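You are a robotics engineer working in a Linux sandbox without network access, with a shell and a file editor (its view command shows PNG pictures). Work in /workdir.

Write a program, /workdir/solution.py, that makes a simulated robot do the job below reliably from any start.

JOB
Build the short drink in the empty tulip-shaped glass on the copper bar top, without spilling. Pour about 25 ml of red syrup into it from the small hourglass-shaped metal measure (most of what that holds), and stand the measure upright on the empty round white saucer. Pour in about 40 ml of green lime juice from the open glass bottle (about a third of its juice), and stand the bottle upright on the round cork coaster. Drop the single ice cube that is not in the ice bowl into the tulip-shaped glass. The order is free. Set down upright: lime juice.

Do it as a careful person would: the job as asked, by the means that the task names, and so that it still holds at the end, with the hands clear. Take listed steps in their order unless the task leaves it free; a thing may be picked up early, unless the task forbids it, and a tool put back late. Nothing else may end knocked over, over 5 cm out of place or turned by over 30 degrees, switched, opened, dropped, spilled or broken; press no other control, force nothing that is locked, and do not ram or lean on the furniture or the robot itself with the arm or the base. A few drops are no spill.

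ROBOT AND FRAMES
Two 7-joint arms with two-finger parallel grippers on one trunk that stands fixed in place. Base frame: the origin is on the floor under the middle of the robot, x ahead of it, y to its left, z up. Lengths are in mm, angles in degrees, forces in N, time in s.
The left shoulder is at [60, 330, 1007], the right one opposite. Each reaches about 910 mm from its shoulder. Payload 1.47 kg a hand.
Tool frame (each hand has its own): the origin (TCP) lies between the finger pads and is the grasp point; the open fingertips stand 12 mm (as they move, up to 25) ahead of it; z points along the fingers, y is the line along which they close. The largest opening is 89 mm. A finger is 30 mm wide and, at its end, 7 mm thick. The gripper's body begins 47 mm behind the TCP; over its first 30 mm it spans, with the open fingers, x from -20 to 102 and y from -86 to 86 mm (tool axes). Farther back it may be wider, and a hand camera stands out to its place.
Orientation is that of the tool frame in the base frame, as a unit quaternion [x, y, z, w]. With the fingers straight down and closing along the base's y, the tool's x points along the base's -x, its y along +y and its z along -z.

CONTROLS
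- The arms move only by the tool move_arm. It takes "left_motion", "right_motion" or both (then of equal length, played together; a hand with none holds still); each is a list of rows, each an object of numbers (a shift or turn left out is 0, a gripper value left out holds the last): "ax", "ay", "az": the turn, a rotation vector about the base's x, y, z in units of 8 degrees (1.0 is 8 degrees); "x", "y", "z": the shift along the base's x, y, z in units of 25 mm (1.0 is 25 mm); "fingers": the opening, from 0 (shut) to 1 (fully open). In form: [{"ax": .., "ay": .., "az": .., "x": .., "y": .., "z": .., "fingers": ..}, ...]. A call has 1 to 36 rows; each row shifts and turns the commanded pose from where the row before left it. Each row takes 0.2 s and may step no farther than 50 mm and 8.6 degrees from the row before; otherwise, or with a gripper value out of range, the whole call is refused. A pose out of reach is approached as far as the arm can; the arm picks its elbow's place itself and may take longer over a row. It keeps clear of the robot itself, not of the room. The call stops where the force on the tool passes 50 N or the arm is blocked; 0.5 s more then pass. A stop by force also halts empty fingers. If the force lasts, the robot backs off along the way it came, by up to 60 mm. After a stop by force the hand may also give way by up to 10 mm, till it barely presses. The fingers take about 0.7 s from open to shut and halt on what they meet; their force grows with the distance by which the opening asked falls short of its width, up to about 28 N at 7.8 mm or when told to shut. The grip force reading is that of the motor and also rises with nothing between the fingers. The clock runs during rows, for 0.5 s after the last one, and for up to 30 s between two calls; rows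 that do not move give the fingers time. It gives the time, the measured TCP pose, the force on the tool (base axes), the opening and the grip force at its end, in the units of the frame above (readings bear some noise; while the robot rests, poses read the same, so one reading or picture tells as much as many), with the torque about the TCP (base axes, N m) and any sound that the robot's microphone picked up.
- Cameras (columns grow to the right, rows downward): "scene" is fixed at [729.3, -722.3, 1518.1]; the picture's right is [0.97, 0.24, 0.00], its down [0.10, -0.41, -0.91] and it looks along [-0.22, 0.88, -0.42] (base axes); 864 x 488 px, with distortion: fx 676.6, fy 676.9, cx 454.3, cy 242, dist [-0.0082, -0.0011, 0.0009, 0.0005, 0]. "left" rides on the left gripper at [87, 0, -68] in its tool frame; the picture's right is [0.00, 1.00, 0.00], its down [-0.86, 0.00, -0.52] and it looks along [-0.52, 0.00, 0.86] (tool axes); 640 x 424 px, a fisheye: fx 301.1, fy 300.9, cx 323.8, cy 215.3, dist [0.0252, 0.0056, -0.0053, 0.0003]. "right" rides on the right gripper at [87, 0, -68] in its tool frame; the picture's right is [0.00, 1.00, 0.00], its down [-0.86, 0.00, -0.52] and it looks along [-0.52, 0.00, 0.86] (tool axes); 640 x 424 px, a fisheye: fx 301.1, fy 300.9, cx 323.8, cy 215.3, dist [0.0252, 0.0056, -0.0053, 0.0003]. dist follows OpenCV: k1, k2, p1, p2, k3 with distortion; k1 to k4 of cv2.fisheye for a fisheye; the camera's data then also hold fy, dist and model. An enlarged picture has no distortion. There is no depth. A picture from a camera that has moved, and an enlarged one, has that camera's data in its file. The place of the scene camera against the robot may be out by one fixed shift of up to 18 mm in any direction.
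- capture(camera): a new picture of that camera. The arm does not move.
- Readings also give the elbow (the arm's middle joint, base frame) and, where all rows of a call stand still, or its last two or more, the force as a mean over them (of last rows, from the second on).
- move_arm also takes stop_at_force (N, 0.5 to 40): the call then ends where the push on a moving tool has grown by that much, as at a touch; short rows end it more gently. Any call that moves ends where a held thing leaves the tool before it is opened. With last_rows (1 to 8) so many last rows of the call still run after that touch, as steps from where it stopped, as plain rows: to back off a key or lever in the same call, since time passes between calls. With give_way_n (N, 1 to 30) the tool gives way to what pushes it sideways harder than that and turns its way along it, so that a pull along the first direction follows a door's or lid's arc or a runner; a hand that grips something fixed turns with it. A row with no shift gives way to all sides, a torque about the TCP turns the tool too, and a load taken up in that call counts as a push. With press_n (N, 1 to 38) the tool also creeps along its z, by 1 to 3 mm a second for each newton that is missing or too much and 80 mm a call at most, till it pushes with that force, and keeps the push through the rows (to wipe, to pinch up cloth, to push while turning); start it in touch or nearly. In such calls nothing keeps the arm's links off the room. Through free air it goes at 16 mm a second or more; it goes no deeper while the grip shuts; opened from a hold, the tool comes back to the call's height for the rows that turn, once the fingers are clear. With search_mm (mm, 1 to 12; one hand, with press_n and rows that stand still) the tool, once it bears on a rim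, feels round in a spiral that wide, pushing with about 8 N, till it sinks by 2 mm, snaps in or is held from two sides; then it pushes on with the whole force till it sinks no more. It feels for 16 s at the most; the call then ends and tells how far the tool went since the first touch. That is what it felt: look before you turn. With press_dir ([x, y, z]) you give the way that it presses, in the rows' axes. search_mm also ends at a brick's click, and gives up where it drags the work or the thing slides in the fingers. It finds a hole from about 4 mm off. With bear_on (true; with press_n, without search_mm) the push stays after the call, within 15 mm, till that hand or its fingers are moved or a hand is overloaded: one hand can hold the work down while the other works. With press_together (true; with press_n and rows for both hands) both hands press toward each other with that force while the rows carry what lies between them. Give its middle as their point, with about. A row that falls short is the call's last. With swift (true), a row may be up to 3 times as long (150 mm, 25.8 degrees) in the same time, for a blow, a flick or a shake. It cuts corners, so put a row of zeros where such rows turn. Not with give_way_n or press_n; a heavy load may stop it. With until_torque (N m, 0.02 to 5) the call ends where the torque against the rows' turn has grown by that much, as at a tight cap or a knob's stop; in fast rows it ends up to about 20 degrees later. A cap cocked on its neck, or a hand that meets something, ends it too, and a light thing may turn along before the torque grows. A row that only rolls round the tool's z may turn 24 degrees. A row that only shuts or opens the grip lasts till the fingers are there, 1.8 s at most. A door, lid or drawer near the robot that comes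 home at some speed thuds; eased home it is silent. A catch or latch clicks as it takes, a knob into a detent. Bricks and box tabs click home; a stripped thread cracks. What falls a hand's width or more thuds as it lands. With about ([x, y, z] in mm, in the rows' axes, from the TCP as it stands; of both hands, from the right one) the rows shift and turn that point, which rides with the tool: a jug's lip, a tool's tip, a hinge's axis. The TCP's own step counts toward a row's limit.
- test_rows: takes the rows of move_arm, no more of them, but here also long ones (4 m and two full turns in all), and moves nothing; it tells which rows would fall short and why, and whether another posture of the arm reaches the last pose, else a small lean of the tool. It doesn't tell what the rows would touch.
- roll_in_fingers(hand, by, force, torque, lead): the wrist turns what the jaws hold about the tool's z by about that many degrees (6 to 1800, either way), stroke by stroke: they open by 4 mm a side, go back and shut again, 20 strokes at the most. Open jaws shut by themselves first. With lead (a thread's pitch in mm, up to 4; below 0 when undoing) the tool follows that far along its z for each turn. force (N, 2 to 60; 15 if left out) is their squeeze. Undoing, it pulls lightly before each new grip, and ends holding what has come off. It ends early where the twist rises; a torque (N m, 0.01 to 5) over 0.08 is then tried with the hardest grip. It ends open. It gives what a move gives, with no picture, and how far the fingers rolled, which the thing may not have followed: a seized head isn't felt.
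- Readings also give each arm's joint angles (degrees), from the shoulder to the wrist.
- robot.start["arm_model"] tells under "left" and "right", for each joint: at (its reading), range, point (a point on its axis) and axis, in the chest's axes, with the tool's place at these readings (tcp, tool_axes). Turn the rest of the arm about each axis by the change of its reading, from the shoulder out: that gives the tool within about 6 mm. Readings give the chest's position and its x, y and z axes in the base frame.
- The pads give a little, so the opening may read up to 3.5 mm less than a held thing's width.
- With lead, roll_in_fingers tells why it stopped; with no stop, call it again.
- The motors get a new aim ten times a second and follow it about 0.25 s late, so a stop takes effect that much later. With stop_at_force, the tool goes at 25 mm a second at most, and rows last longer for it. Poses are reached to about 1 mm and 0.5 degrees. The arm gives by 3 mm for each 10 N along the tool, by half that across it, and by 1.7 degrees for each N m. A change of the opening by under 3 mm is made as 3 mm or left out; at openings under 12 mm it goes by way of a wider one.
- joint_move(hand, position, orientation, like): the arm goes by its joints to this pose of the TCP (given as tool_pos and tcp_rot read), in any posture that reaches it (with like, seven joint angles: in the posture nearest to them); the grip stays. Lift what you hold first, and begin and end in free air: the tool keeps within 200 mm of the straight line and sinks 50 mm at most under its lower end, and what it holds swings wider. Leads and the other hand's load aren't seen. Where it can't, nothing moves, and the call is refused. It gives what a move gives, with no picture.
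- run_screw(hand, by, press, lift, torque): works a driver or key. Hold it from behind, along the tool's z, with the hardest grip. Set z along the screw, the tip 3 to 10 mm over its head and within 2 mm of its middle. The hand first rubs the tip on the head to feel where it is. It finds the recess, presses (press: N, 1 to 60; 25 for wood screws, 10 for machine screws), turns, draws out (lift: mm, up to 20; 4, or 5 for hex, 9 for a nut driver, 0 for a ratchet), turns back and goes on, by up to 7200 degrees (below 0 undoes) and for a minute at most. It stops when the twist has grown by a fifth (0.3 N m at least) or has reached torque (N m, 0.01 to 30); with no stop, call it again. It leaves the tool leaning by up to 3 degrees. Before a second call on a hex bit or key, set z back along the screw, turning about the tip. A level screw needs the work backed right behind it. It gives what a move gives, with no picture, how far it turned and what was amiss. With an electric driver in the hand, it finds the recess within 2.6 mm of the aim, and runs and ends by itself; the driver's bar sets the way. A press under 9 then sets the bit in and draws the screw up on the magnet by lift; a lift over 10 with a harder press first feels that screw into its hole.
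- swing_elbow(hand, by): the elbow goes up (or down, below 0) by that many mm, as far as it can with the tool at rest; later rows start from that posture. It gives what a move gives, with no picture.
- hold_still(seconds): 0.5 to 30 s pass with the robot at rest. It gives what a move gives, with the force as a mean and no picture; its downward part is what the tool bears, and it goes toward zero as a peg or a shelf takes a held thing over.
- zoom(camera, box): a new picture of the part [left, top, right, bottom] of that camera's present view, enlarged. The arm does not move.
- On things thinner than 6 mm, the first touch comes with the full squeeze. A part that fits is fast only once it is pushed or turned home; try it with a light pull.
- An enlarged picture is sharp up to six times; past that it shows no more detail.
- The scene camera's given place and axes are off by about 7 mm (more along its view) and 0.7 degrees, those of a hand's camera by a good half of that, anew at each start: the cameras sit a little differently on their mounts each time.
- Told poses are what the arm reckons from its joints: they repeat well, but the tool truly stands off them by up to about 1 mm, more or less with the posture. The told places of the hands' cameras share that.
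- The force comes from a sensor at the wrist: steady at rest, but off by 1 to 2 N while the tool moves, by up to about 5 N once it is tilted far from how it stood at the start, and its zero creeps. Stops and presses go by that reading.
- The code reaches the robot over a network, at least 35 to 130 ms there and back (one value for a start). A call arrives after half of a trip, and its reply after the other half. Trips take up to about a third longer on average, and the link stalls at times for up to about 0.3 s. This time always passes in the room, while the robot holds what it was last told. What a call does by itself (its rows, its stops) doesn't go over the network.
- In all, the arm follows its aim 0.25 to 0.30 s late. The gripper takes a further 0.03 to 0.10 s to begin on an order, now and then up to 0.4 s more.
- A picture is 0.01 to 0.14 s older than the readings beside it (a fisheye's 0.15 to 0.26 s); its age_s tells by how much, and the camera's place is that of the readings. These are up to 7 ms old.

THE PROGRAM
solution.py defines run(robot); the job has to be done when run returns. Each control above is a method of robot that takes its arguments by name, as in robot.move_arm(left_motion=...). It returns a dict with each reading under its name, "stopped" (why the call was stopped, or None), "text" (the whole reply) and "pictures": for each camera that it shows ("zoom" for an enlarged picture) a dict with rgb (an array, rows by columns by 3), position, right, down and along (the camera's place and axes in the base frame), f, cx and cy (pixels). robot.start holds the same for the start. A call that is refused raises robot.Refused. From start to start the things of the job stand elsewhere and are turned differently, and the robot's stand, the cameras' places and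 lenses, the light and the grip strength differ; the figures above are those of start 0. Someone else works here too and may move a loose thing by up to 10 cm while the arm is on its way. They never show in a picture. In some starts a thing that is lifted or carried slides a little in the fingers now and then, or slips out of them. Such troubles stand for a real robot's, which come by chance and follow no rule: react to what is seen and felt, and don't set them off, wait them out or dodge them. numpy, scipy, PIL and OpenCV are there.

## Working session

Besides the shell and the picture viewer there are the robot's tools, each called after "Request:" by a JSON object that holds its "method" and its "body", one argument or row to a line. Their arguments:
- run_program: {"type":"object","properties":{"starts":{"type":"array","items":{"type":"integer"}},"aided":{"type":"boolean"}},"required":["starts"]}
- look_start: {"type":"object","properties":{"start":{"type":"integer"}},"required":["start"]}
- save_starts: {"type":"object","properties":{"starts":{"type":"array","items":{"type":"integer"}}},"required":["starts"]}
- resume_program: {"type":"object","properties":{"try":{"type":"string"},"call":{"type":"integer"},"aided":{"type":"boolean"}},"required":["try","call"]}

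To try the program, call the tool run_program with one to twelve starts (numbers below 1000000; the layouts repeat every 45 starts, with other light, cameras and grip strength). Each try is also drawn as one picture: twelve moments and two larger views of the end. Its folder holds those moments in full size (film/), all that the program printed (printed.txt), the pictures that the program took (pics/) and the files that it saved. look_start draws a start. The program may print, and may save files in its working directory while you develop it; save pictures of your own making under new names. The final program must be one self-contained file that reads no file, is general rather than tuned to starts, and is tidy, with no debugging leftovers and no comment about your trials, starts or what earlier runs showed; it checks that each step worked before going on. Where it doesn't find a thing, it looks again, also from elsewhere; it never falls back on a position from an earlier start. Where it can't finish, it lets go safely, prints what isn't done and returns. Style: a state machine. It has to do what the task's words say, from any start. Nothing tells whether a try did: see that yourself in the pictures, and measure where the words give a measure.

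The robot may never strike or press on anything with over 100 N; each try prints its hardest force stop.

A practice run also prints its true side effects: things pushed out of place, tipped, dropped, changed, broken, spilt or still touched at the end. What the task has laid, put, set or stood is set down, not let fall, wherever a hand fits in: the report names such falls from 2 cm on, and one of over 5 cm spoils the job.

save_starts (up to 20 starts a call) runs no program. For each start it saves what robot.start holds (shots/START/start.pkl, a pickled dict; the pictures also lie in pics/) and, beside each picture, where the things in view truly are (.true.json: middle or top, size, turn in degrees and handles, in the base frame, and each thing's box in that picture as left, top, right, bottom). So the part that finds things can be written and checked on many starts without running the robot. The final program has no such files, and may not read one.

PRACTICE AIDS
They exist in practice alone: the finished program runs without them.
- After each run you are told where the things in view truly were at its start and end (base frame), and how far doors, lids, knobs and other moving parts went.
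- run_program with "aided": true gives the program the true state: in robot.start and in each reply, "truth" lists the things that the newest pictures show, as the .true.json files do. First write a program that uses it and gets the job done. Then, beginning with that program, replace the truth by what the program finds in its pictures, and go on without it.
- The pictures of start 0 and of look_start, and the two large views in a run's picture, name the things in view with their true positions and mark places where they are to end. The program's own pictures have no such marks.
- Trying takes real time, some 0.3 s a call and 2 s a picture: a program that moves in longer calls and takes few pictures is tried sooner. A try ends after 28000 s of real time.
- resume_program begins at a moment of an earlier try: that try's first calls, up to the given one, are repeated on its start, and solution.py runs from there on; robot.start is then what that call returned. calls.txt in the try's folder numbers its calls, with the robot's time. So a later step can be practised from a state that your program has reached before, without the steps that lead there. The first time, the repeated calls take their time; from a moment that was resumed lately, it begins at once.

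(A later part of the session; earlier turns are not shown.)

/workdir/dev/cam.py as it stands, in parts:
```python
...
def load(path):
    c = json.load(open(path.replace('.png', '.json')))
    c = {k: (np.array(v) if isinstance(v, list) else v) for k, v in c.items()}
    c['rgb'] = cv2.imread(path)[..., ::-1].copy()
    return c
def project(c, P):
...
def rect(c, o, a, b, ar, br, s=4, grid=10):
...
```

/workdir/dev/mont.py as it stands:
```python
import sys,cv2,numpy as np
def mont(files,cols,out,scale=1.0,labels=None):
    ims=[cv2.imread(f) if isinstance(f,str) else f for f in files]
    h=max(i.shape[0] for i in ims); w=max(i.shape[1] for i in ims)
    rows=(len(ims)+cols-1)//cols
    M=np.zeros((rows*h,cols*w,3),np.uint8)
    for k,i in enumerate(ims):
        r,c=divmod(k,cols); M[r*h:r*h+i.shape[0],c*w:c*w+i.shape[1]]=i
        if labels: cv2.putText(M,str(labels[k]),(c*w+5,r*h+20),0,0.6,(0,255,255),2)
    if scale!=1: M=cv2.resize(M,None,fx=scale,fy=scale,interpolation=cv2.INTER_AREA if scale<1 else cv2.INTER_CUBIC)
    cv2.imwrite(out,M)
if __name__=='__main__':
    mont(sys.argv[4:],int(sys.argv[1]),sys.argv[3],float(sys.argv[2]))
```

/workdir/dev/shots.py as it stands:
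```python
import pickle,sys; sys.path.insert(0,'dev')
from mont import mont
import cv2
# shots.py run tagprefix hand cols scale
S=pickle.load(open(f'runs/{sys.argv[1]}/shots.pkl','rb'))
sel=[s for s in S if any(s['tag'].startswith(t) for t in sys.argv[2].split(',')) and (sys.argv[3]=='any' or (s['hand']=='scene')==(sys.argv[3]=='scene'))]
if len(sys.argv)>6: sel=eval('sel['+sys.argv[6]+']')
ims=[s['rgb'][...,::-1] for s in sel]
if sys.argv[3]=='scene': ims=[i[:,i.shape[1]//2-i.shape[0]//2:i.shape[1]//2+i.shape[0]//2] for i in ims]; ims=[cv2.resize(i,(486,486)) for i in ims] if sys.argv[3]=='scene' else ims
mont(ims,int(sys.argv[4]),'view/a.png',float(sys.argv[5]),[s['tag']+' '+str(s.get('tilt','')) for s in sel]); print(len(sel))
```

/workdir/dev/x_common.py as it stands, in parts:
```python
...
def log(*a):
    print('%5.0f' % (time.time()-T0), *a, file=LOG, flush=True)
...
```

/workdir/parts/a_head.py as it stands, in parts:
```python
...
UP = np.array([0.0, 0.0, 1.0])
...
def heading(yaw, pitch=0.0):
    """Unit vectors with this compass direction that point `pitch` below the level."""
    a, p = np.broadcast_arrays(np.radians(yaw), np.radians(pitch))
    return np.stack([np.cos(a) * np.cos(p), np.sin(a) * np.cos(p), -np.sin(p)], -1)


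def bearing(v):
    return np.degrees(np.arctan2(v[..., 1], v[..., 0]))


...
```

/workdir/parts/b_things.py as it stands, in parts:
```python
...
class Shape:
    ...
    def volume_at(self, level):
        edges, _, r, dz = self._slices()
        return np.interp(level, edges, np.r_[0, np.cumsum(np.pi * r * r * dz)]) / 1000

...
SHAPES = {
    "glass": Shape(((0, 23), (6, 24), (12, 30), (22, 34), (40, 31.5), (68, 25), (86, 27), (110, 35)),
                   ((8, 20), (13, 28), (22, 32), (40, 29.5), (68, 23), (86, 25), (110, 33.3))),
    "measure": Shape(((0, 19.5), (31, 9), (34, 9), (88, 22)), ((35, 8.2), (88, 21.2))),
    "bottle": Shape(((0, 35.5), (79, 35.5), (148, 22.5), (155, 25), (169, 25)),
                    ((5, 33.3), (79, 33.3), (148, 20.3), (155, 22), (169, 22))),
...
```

Request:
{"method": "resume_program", "body": {
  "try": "011_start1",
  "call": 167,
  "aided": true
}}

```text
start 1: the program ran to its end; ended at 353 s after 53 calls; force stops 0; side effects: bottle lime is still touched; picture: runs/018_start1/film.png
truly, at the start (base frame, mm): spirit measure middle [456.0, 192.0, 984.0], turned -145.0 degrees; tulip glass middle [492.0, -54.0, 995.0], turned 11.0 degrees; saucer middle [869.0, 243.0, 950.0], turned 94.0 degrees; lime juice bottle middle [563.0, 307.0, 1025.0], turned 102.0 degrees; coaster middle [659.0, 160.0, 943.0], turned 73.0 degrees; ice cube middle [532.0, 47.0, 952.0], turned 57.0 degrees; nozzle cap middle [525.0, -288.0, 1113.0], turned 90.0 degrees; tin lid middle [666.0, -156.0, 1085.0], turned 118.0 degrees; juice cup middle [472.0, -182.0, 975.0], turned 90.0 degrees; mint sprig middle [438.0, 390.0, 1106.0], turned 64.0 degrees; hibiscus syrup bottle middle [525.0, -288.0, 1021.0], turned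 90.0 degrees; tea tin middle [666.0, -156.0, 1015.0], turned 118.0 degrees; cocktail strainer middle [418.0, -271.0, 947.0], turned 90.0 degrees; bottle cap middle [406.0, 516.0, 1106.0], turned 100.0 degrees; long mocktail middle [438.0, 390.0, 1018.0], turned 90.0 degrees; nozzle cap middle [489.0, 486.0, 1113.0], turned 90.0 degrees
truly, at the end (base frame, mm): spirit measure middle [869.0, 244.0, 990.0], turned -168.0 degrees; tulip glass middle [492.0, -54.0, 995.0], turned 11.0 degrees; saucer middle [869.0, 243.0, 950.0], turned 94.0 degrees; lime juice bottle middle [473.0, -25.0, 1144.0], turned 43.0 degrees; coaster middle [659.0, 160.0, 943.0], turned 73.0 degrees; ice cube middle [532.0, 47.0, 952.0], turned 57.0 degrees; juice cup middle [472.0, -182.0, 975.0], turned 90.0 degrees; tin lid middle [666.0, -156.0, 1085.0], turned 118.0 degrees; tea tin middle [666.0, -156.0, 1015.0], turned 118.0 degrees; nozzle cap middle [525.0, -288.0, 1113.0], turned 90.0 degrees; hibiscus syrup bottle middle [525.0, -288.0, 1021.0], turned 90.0 degrees; cocktail strainer middle [418.0, -271.0, 947.0], turned 90.0 degrees; shaker top middle [450.0, -535.0, 1004.0], turned 90.0 degrees; tea carafe middle [460.0, -660.0, 1065.0], turned 90.0 degrees; shaker tin middle [515.0, -420.0, 1027.0], turned 90.0 degrees; mint sprig middle [438.0, 390.0, 1106.0], turned 64.0 degrees
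```

```bash
cd /workdir; cat runs/018_start1/log.txt; python3 dev/shots.py 018_start1 'z ' any 6 0.49; cp view/a.png view/b.png;  python3 dev/shots.py 018_start1 'glass' scene 6 0.64; cp view/a.png view/c.png; python3 dev/shots.py 018_start1 'pour' scene 6 0.64;  cp view/a.png view/d.png; python3 dev/shots.py 018_start1 'held' scene 6 0.64; python3 dev/mont.py 1 1 view/a.png view/b.png view/c.png view/d.png view/a.png
```

```text
  256 before 248.0
  263    MOVED [3] lime juice bottle [491.0, -19.0, 1144.0] [438.0, 28.0, 1076.0]
  278    MOVED [4] lime juice bottle [438.0, 28.0, 1076.0] [440.0, 25.0, 1081.0]
  353    MOVED [8] lime juice bottle [440.0, 25.0, 1080.0] [473.0, -25.0, 1143.0]
  360 after 87 270.4
  368    MOVED [13] lime juice bottle [473.0, -24.0, 1143.0] [439.0, 28.0, 1077.0]
  382    MOVED [14] lime juice bottle [439.0, 28.0, 1077.0] [439.0, 26.0, 1081.0]
  455    MOVED [18] lime juice bottle [439.0, 26.0, 1081.0] [473.0, -25.0, 1144.0]
  460 after 88 290.6
  466    MOVED [23] lime juice bottle [473.0, -25.0, 1144.0] [439.0, 28.0, 1076.0]
  478    MOVED [24] lime juice bottle [439.0, 28.0, 1076.0] [439.0, 25.0, 1083.0]
  536    MOVED [28] lime juice bottle [439.0, 25.0, 1083.0] [473.0, -25.0, 1143.0]
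  540 after 89 310.9
  547    MOVED [33] lime juice bottle [473.0, -25.0, 1143.0] [438.0, 28.0, 1076.0]
  557    MOVED [34] lime juice bottle [438.0, 28.0, 1076.0] [441.0, 24.0, 1084.0]
  618    MOVED [38] lime juice bottle [441.0, 24.0, 1084.0] [473.0, -24.0, 1144.0]
  623 after 90 331.6
  629    MOVED [43] lime juice bottle [473.0, -24.0, 1144.0] [439.0, 28.0, 1076.0]
  639    MOVED [44] lime juice bottle [439.0, 28.0, 1076.0] [440.0, 24.0, 1086.0]
  703    MOVED [48] lime juice bottle [440.0, 24.0, 1086.0] [473.0, -25.0, 1144.0]
  710 after 91 352.4
6
6
5
5
```

View /workdir/view/a.png

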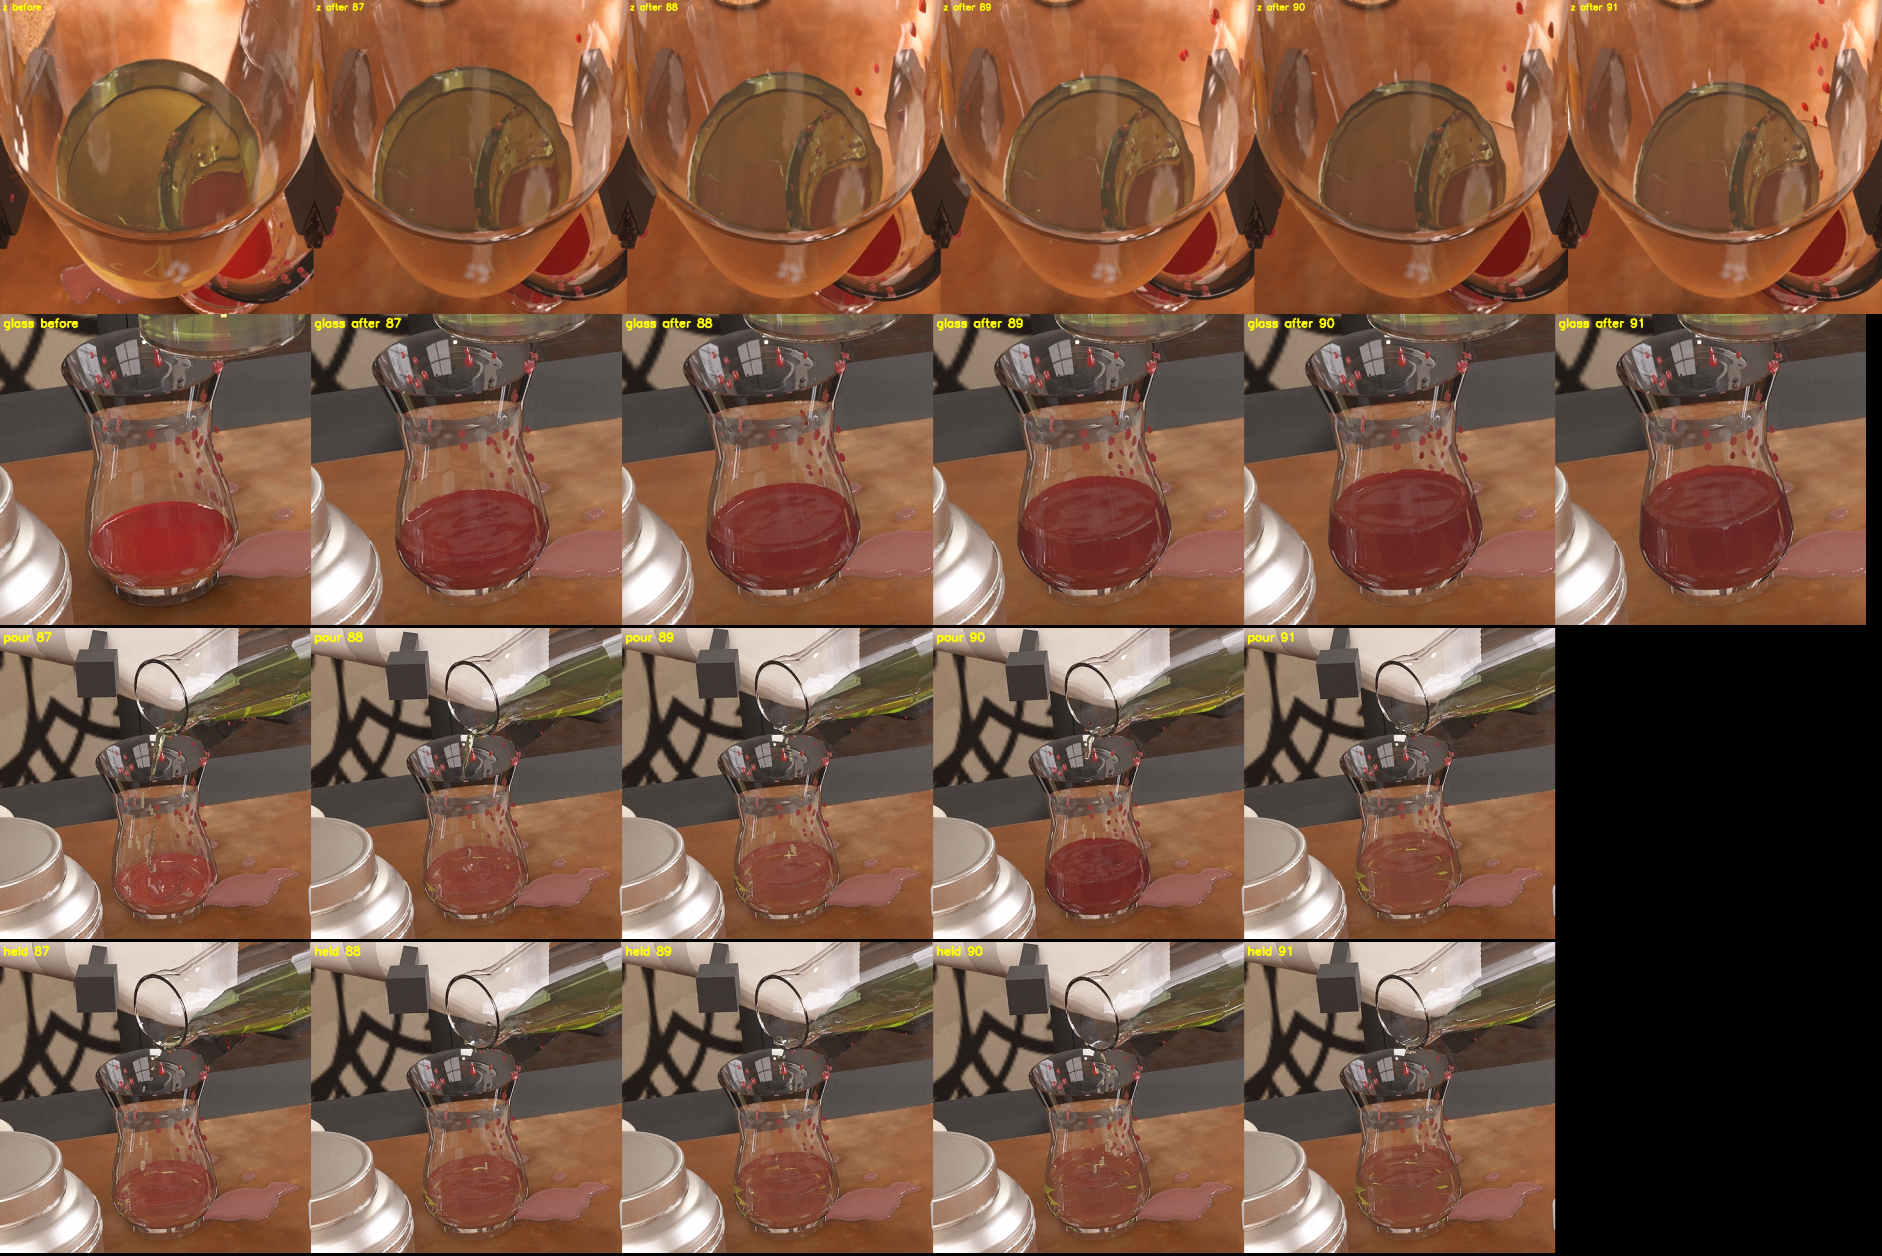

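```bash
cd /workdir; cat > /tmp/a.py <<'E'
import pickle,sys; sys.path.insert(0,'dev')
exec(open('parts/a_head.py').read()); exec(open('parts/b_things.py').read())
from cam import *; from mont import mont
S=pickle.load(open('runs/018_start1/shots.pkl','rb'))
ims=[]
def samp(c,P):
    uv=project(c,P).astype(np.float32); return cv2.remap(c['rgb'],uv[...,0],uv[...,1],cv2.INTER_LINEAR).astype(float)
for s in S:
    if s['tag'].startswith('z '):
        p,R=s['pose']; foot=p+R@[-55.1,0,19.]
        z=np.arange(5,50,0.1); a=np.linspace(-50,50,101)
        P=foot+z[:,None,None]*UP+33.3*heading(33.4+a)
        I=samp(s,P); g=np.log(I[...,0]+5)-np.log(I[...,1]+5); g=ndimage.gaussian_filter1d(np.median(g,1),3,order=1)
        lv=z[np.argmax(g)]; print(s['tag'],'level %.1f vol %.1f'%(lv,SHAPES['bottle'].volume_at(lv)))
        ims.append(cv2.resize(I[::-1,:,::-1].astype(np.uint8),(300,450)))
for s in S:
    if s['tag'].startswith('glass'):
        foot=np.array([492,-54,940.]); d=foot-s['position']; b=bearing(d)
        im=rect(s,foot,heading(b-90),UP,(-42,42),(-15,75),3.5,10); ims.append(im)
mont(ims,6,'view/a.png',1)
E
python3 /tmp/a.py
```

```text
z before level 31.2 vol 91.3
z after 87 level 26.0 vol 73.2
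z after 88 level 22.3 vol 60.3
z after 89 level 19.0 vol 48.8
z after 90 level 15.1 vol 35.2
z after 91 level 14.4 vol 32.7
```

View /workdir/view/a.png

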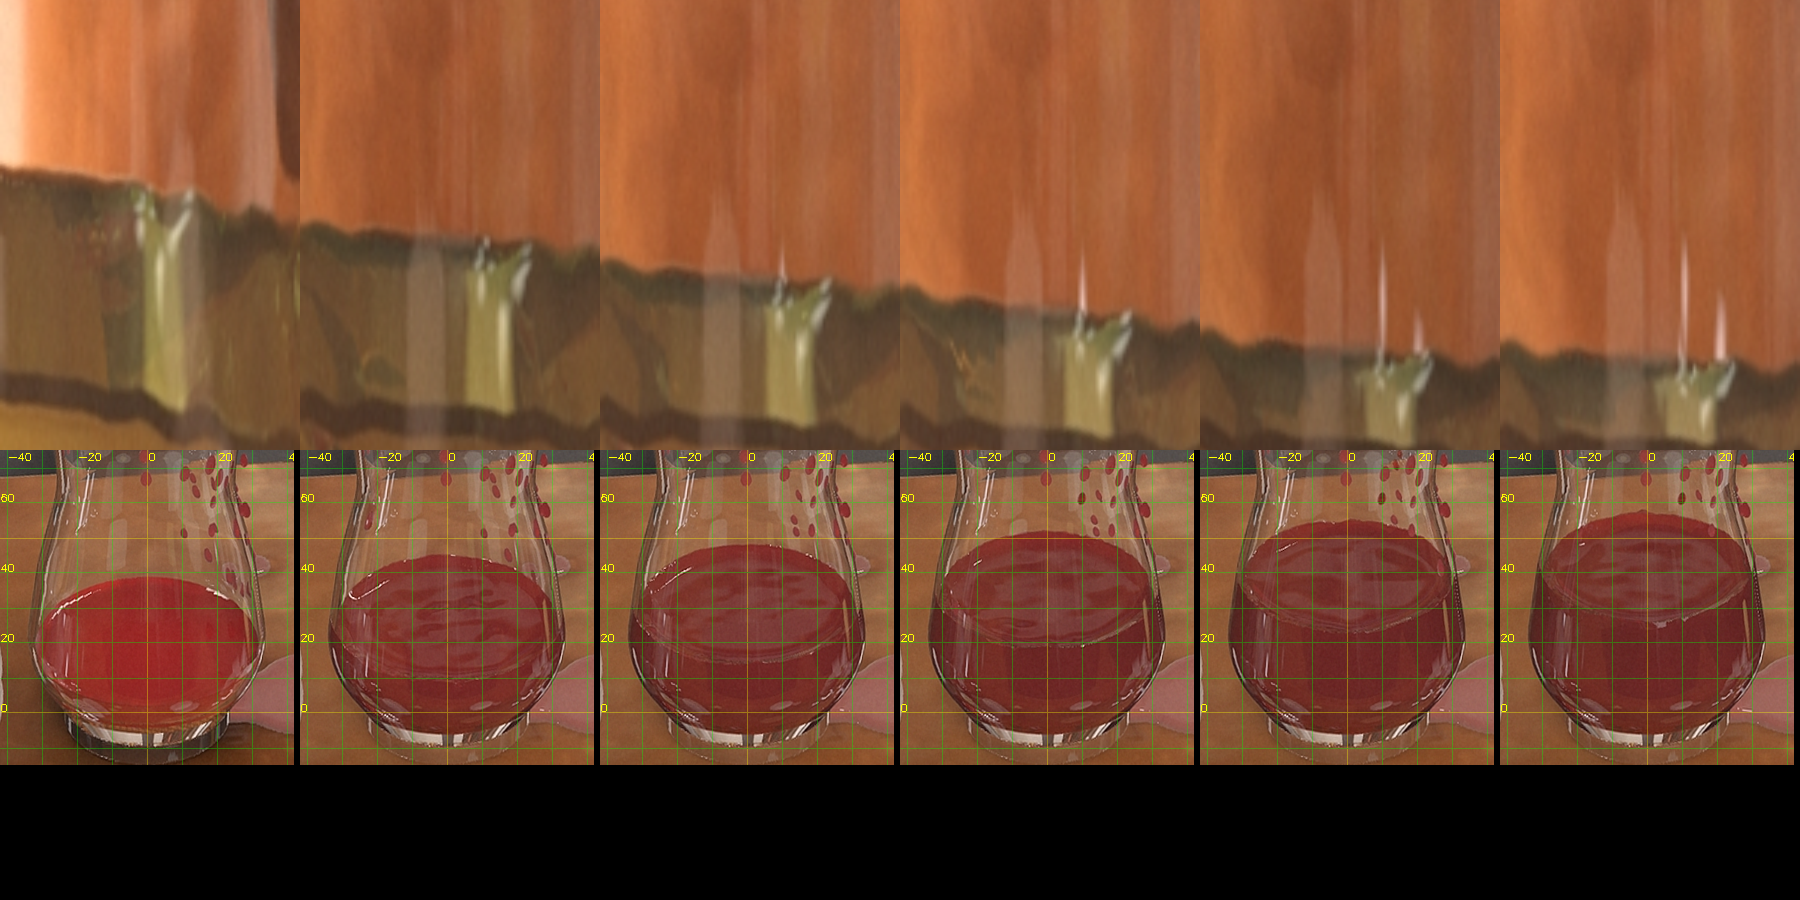

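```bash
cd /workdir; cat > /tmp/a.py <<'E'
import pickle,sys; sys.path.insert(0,'dev')
exec(open('parts/a_head.py').read()); exec(open('parts/b_things.py').read())
from cam import *; from mont import mont
ims=[];lab=[]
def samp(c,P):
    uv=project(c,P).astype(np.float32); return cv2.remap(c['rgb'],uv[...,0],uv[...,1],cv2.INTER_CUBIC)
L=[]
for run,tag in [('011_start1','lifted measure'),('011_start1','after measure'),('015_start1','back'),('016_start1','back'),('017_start1','back')]:
    s=[s for s in pickle.load(open(f'runs/{run}/shots.pkl','rb')) if s['tag']==tag and s['hand']=='left' and 'model' in s][0]; L.append(s)
    ims.append(cv2.resize(s['rgb'][150:380,200:450,::-1],None,fx=1.45,fy=1.45,interpolation=cv2.INTER_CUBIC)); lab.append(run[:3]+tag)
for s in L:
    p,R=s['pose']; foot=p+R@[-32.1,0,18.6]
    z=np.arange(92,30,-0.2); a=np.linspace(-180,180,361); sh=SHAPES['measure']
    P=foot+z[:,None,None]*UP+(8.2+(z-35)*13/53)[:,None,None]*heading(bearing(R[:,2])+a)
    I=samp(s,P)[...,::-1].copy()
    for h in range(40,91,10): cv2.putText(I,str(h),(0,int((92-h)*5)+4),0,0.4,(0,255,0)); cv2.line(I,(175,int((92-h)*5)),(185,int((92-h)*5)),(0,255,0))
    ims.append(I); lab.append('')
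for run in ['011_start1','015_start1','016_start1','017_start1']:
    S=pickle.load(open(f'runs/{run}/shots.pkl','rb')); s=[s for s in S if s['hand']=='scene' and s['tag'] in ('table','after measure')][-1]
    foot=np.array([492,-54,940.]); b=bearing(foot-s['position'])
    ims.append(rect(s,foot,heading(b-90),UP,(-42,42),(-15,65),4,10)); lab.append(run[:3])
mont(ims,5,'view/a.png',1,lab)
E
python3 /tmp/a.py
```

```text
Traceback (most recent call last):
  File "/tmp/a.py", line 19, in <module>
    S=pickle.load(open(f'runs/{run}/shots.pkl','rb')); s=[s for s in S if s['hand']=='scene' and s['tag'] in ('table','after measure')][-1]
                                                         ~~~~~~~~~~~~~~~~~~~~~~~~~~~~~~~~~~~~~~~~~~~~~~~~~~~~~~~~~~~~~~~~~~~~~~~~~~~~~~^^^^
IndexError: list index out of range
```

View /workdir/view/a.png

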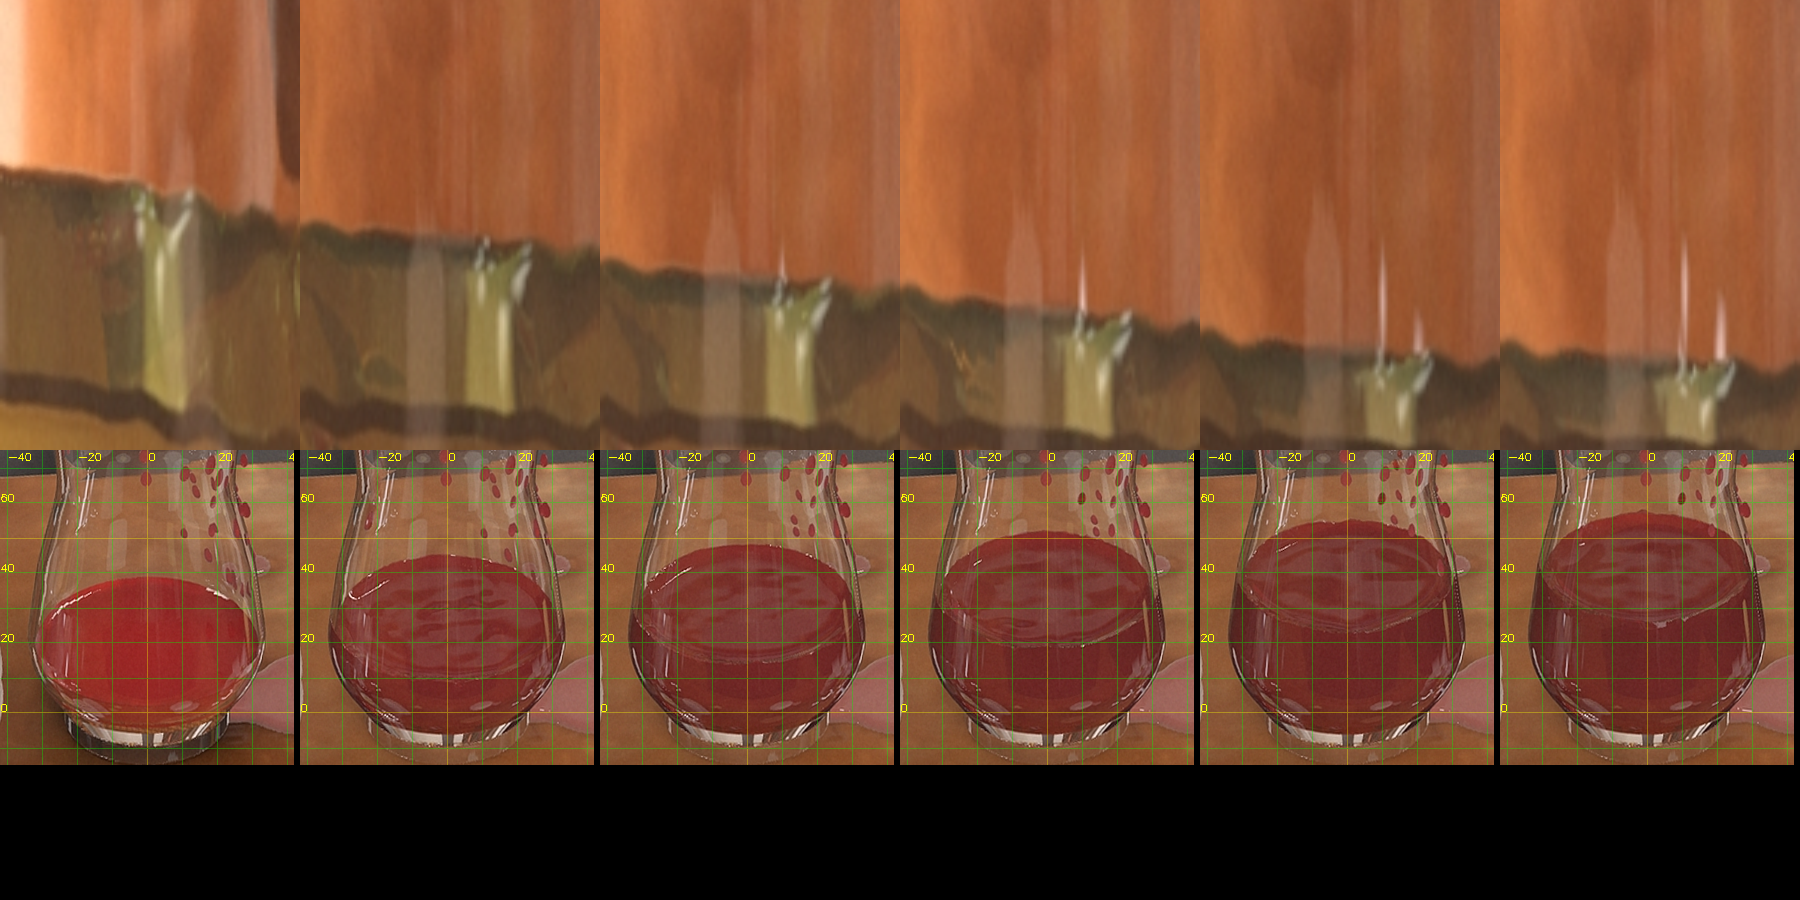

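```bash
cd /workdir; sed -i "s/for run in \['011_start1','015_start1','016_start1','017_start1'\]/for run in ['011_start1','016_start1','017_start1']/" /tmp/a.py; python3 /tmp/a.py && echo ok
```

```text
ok
```

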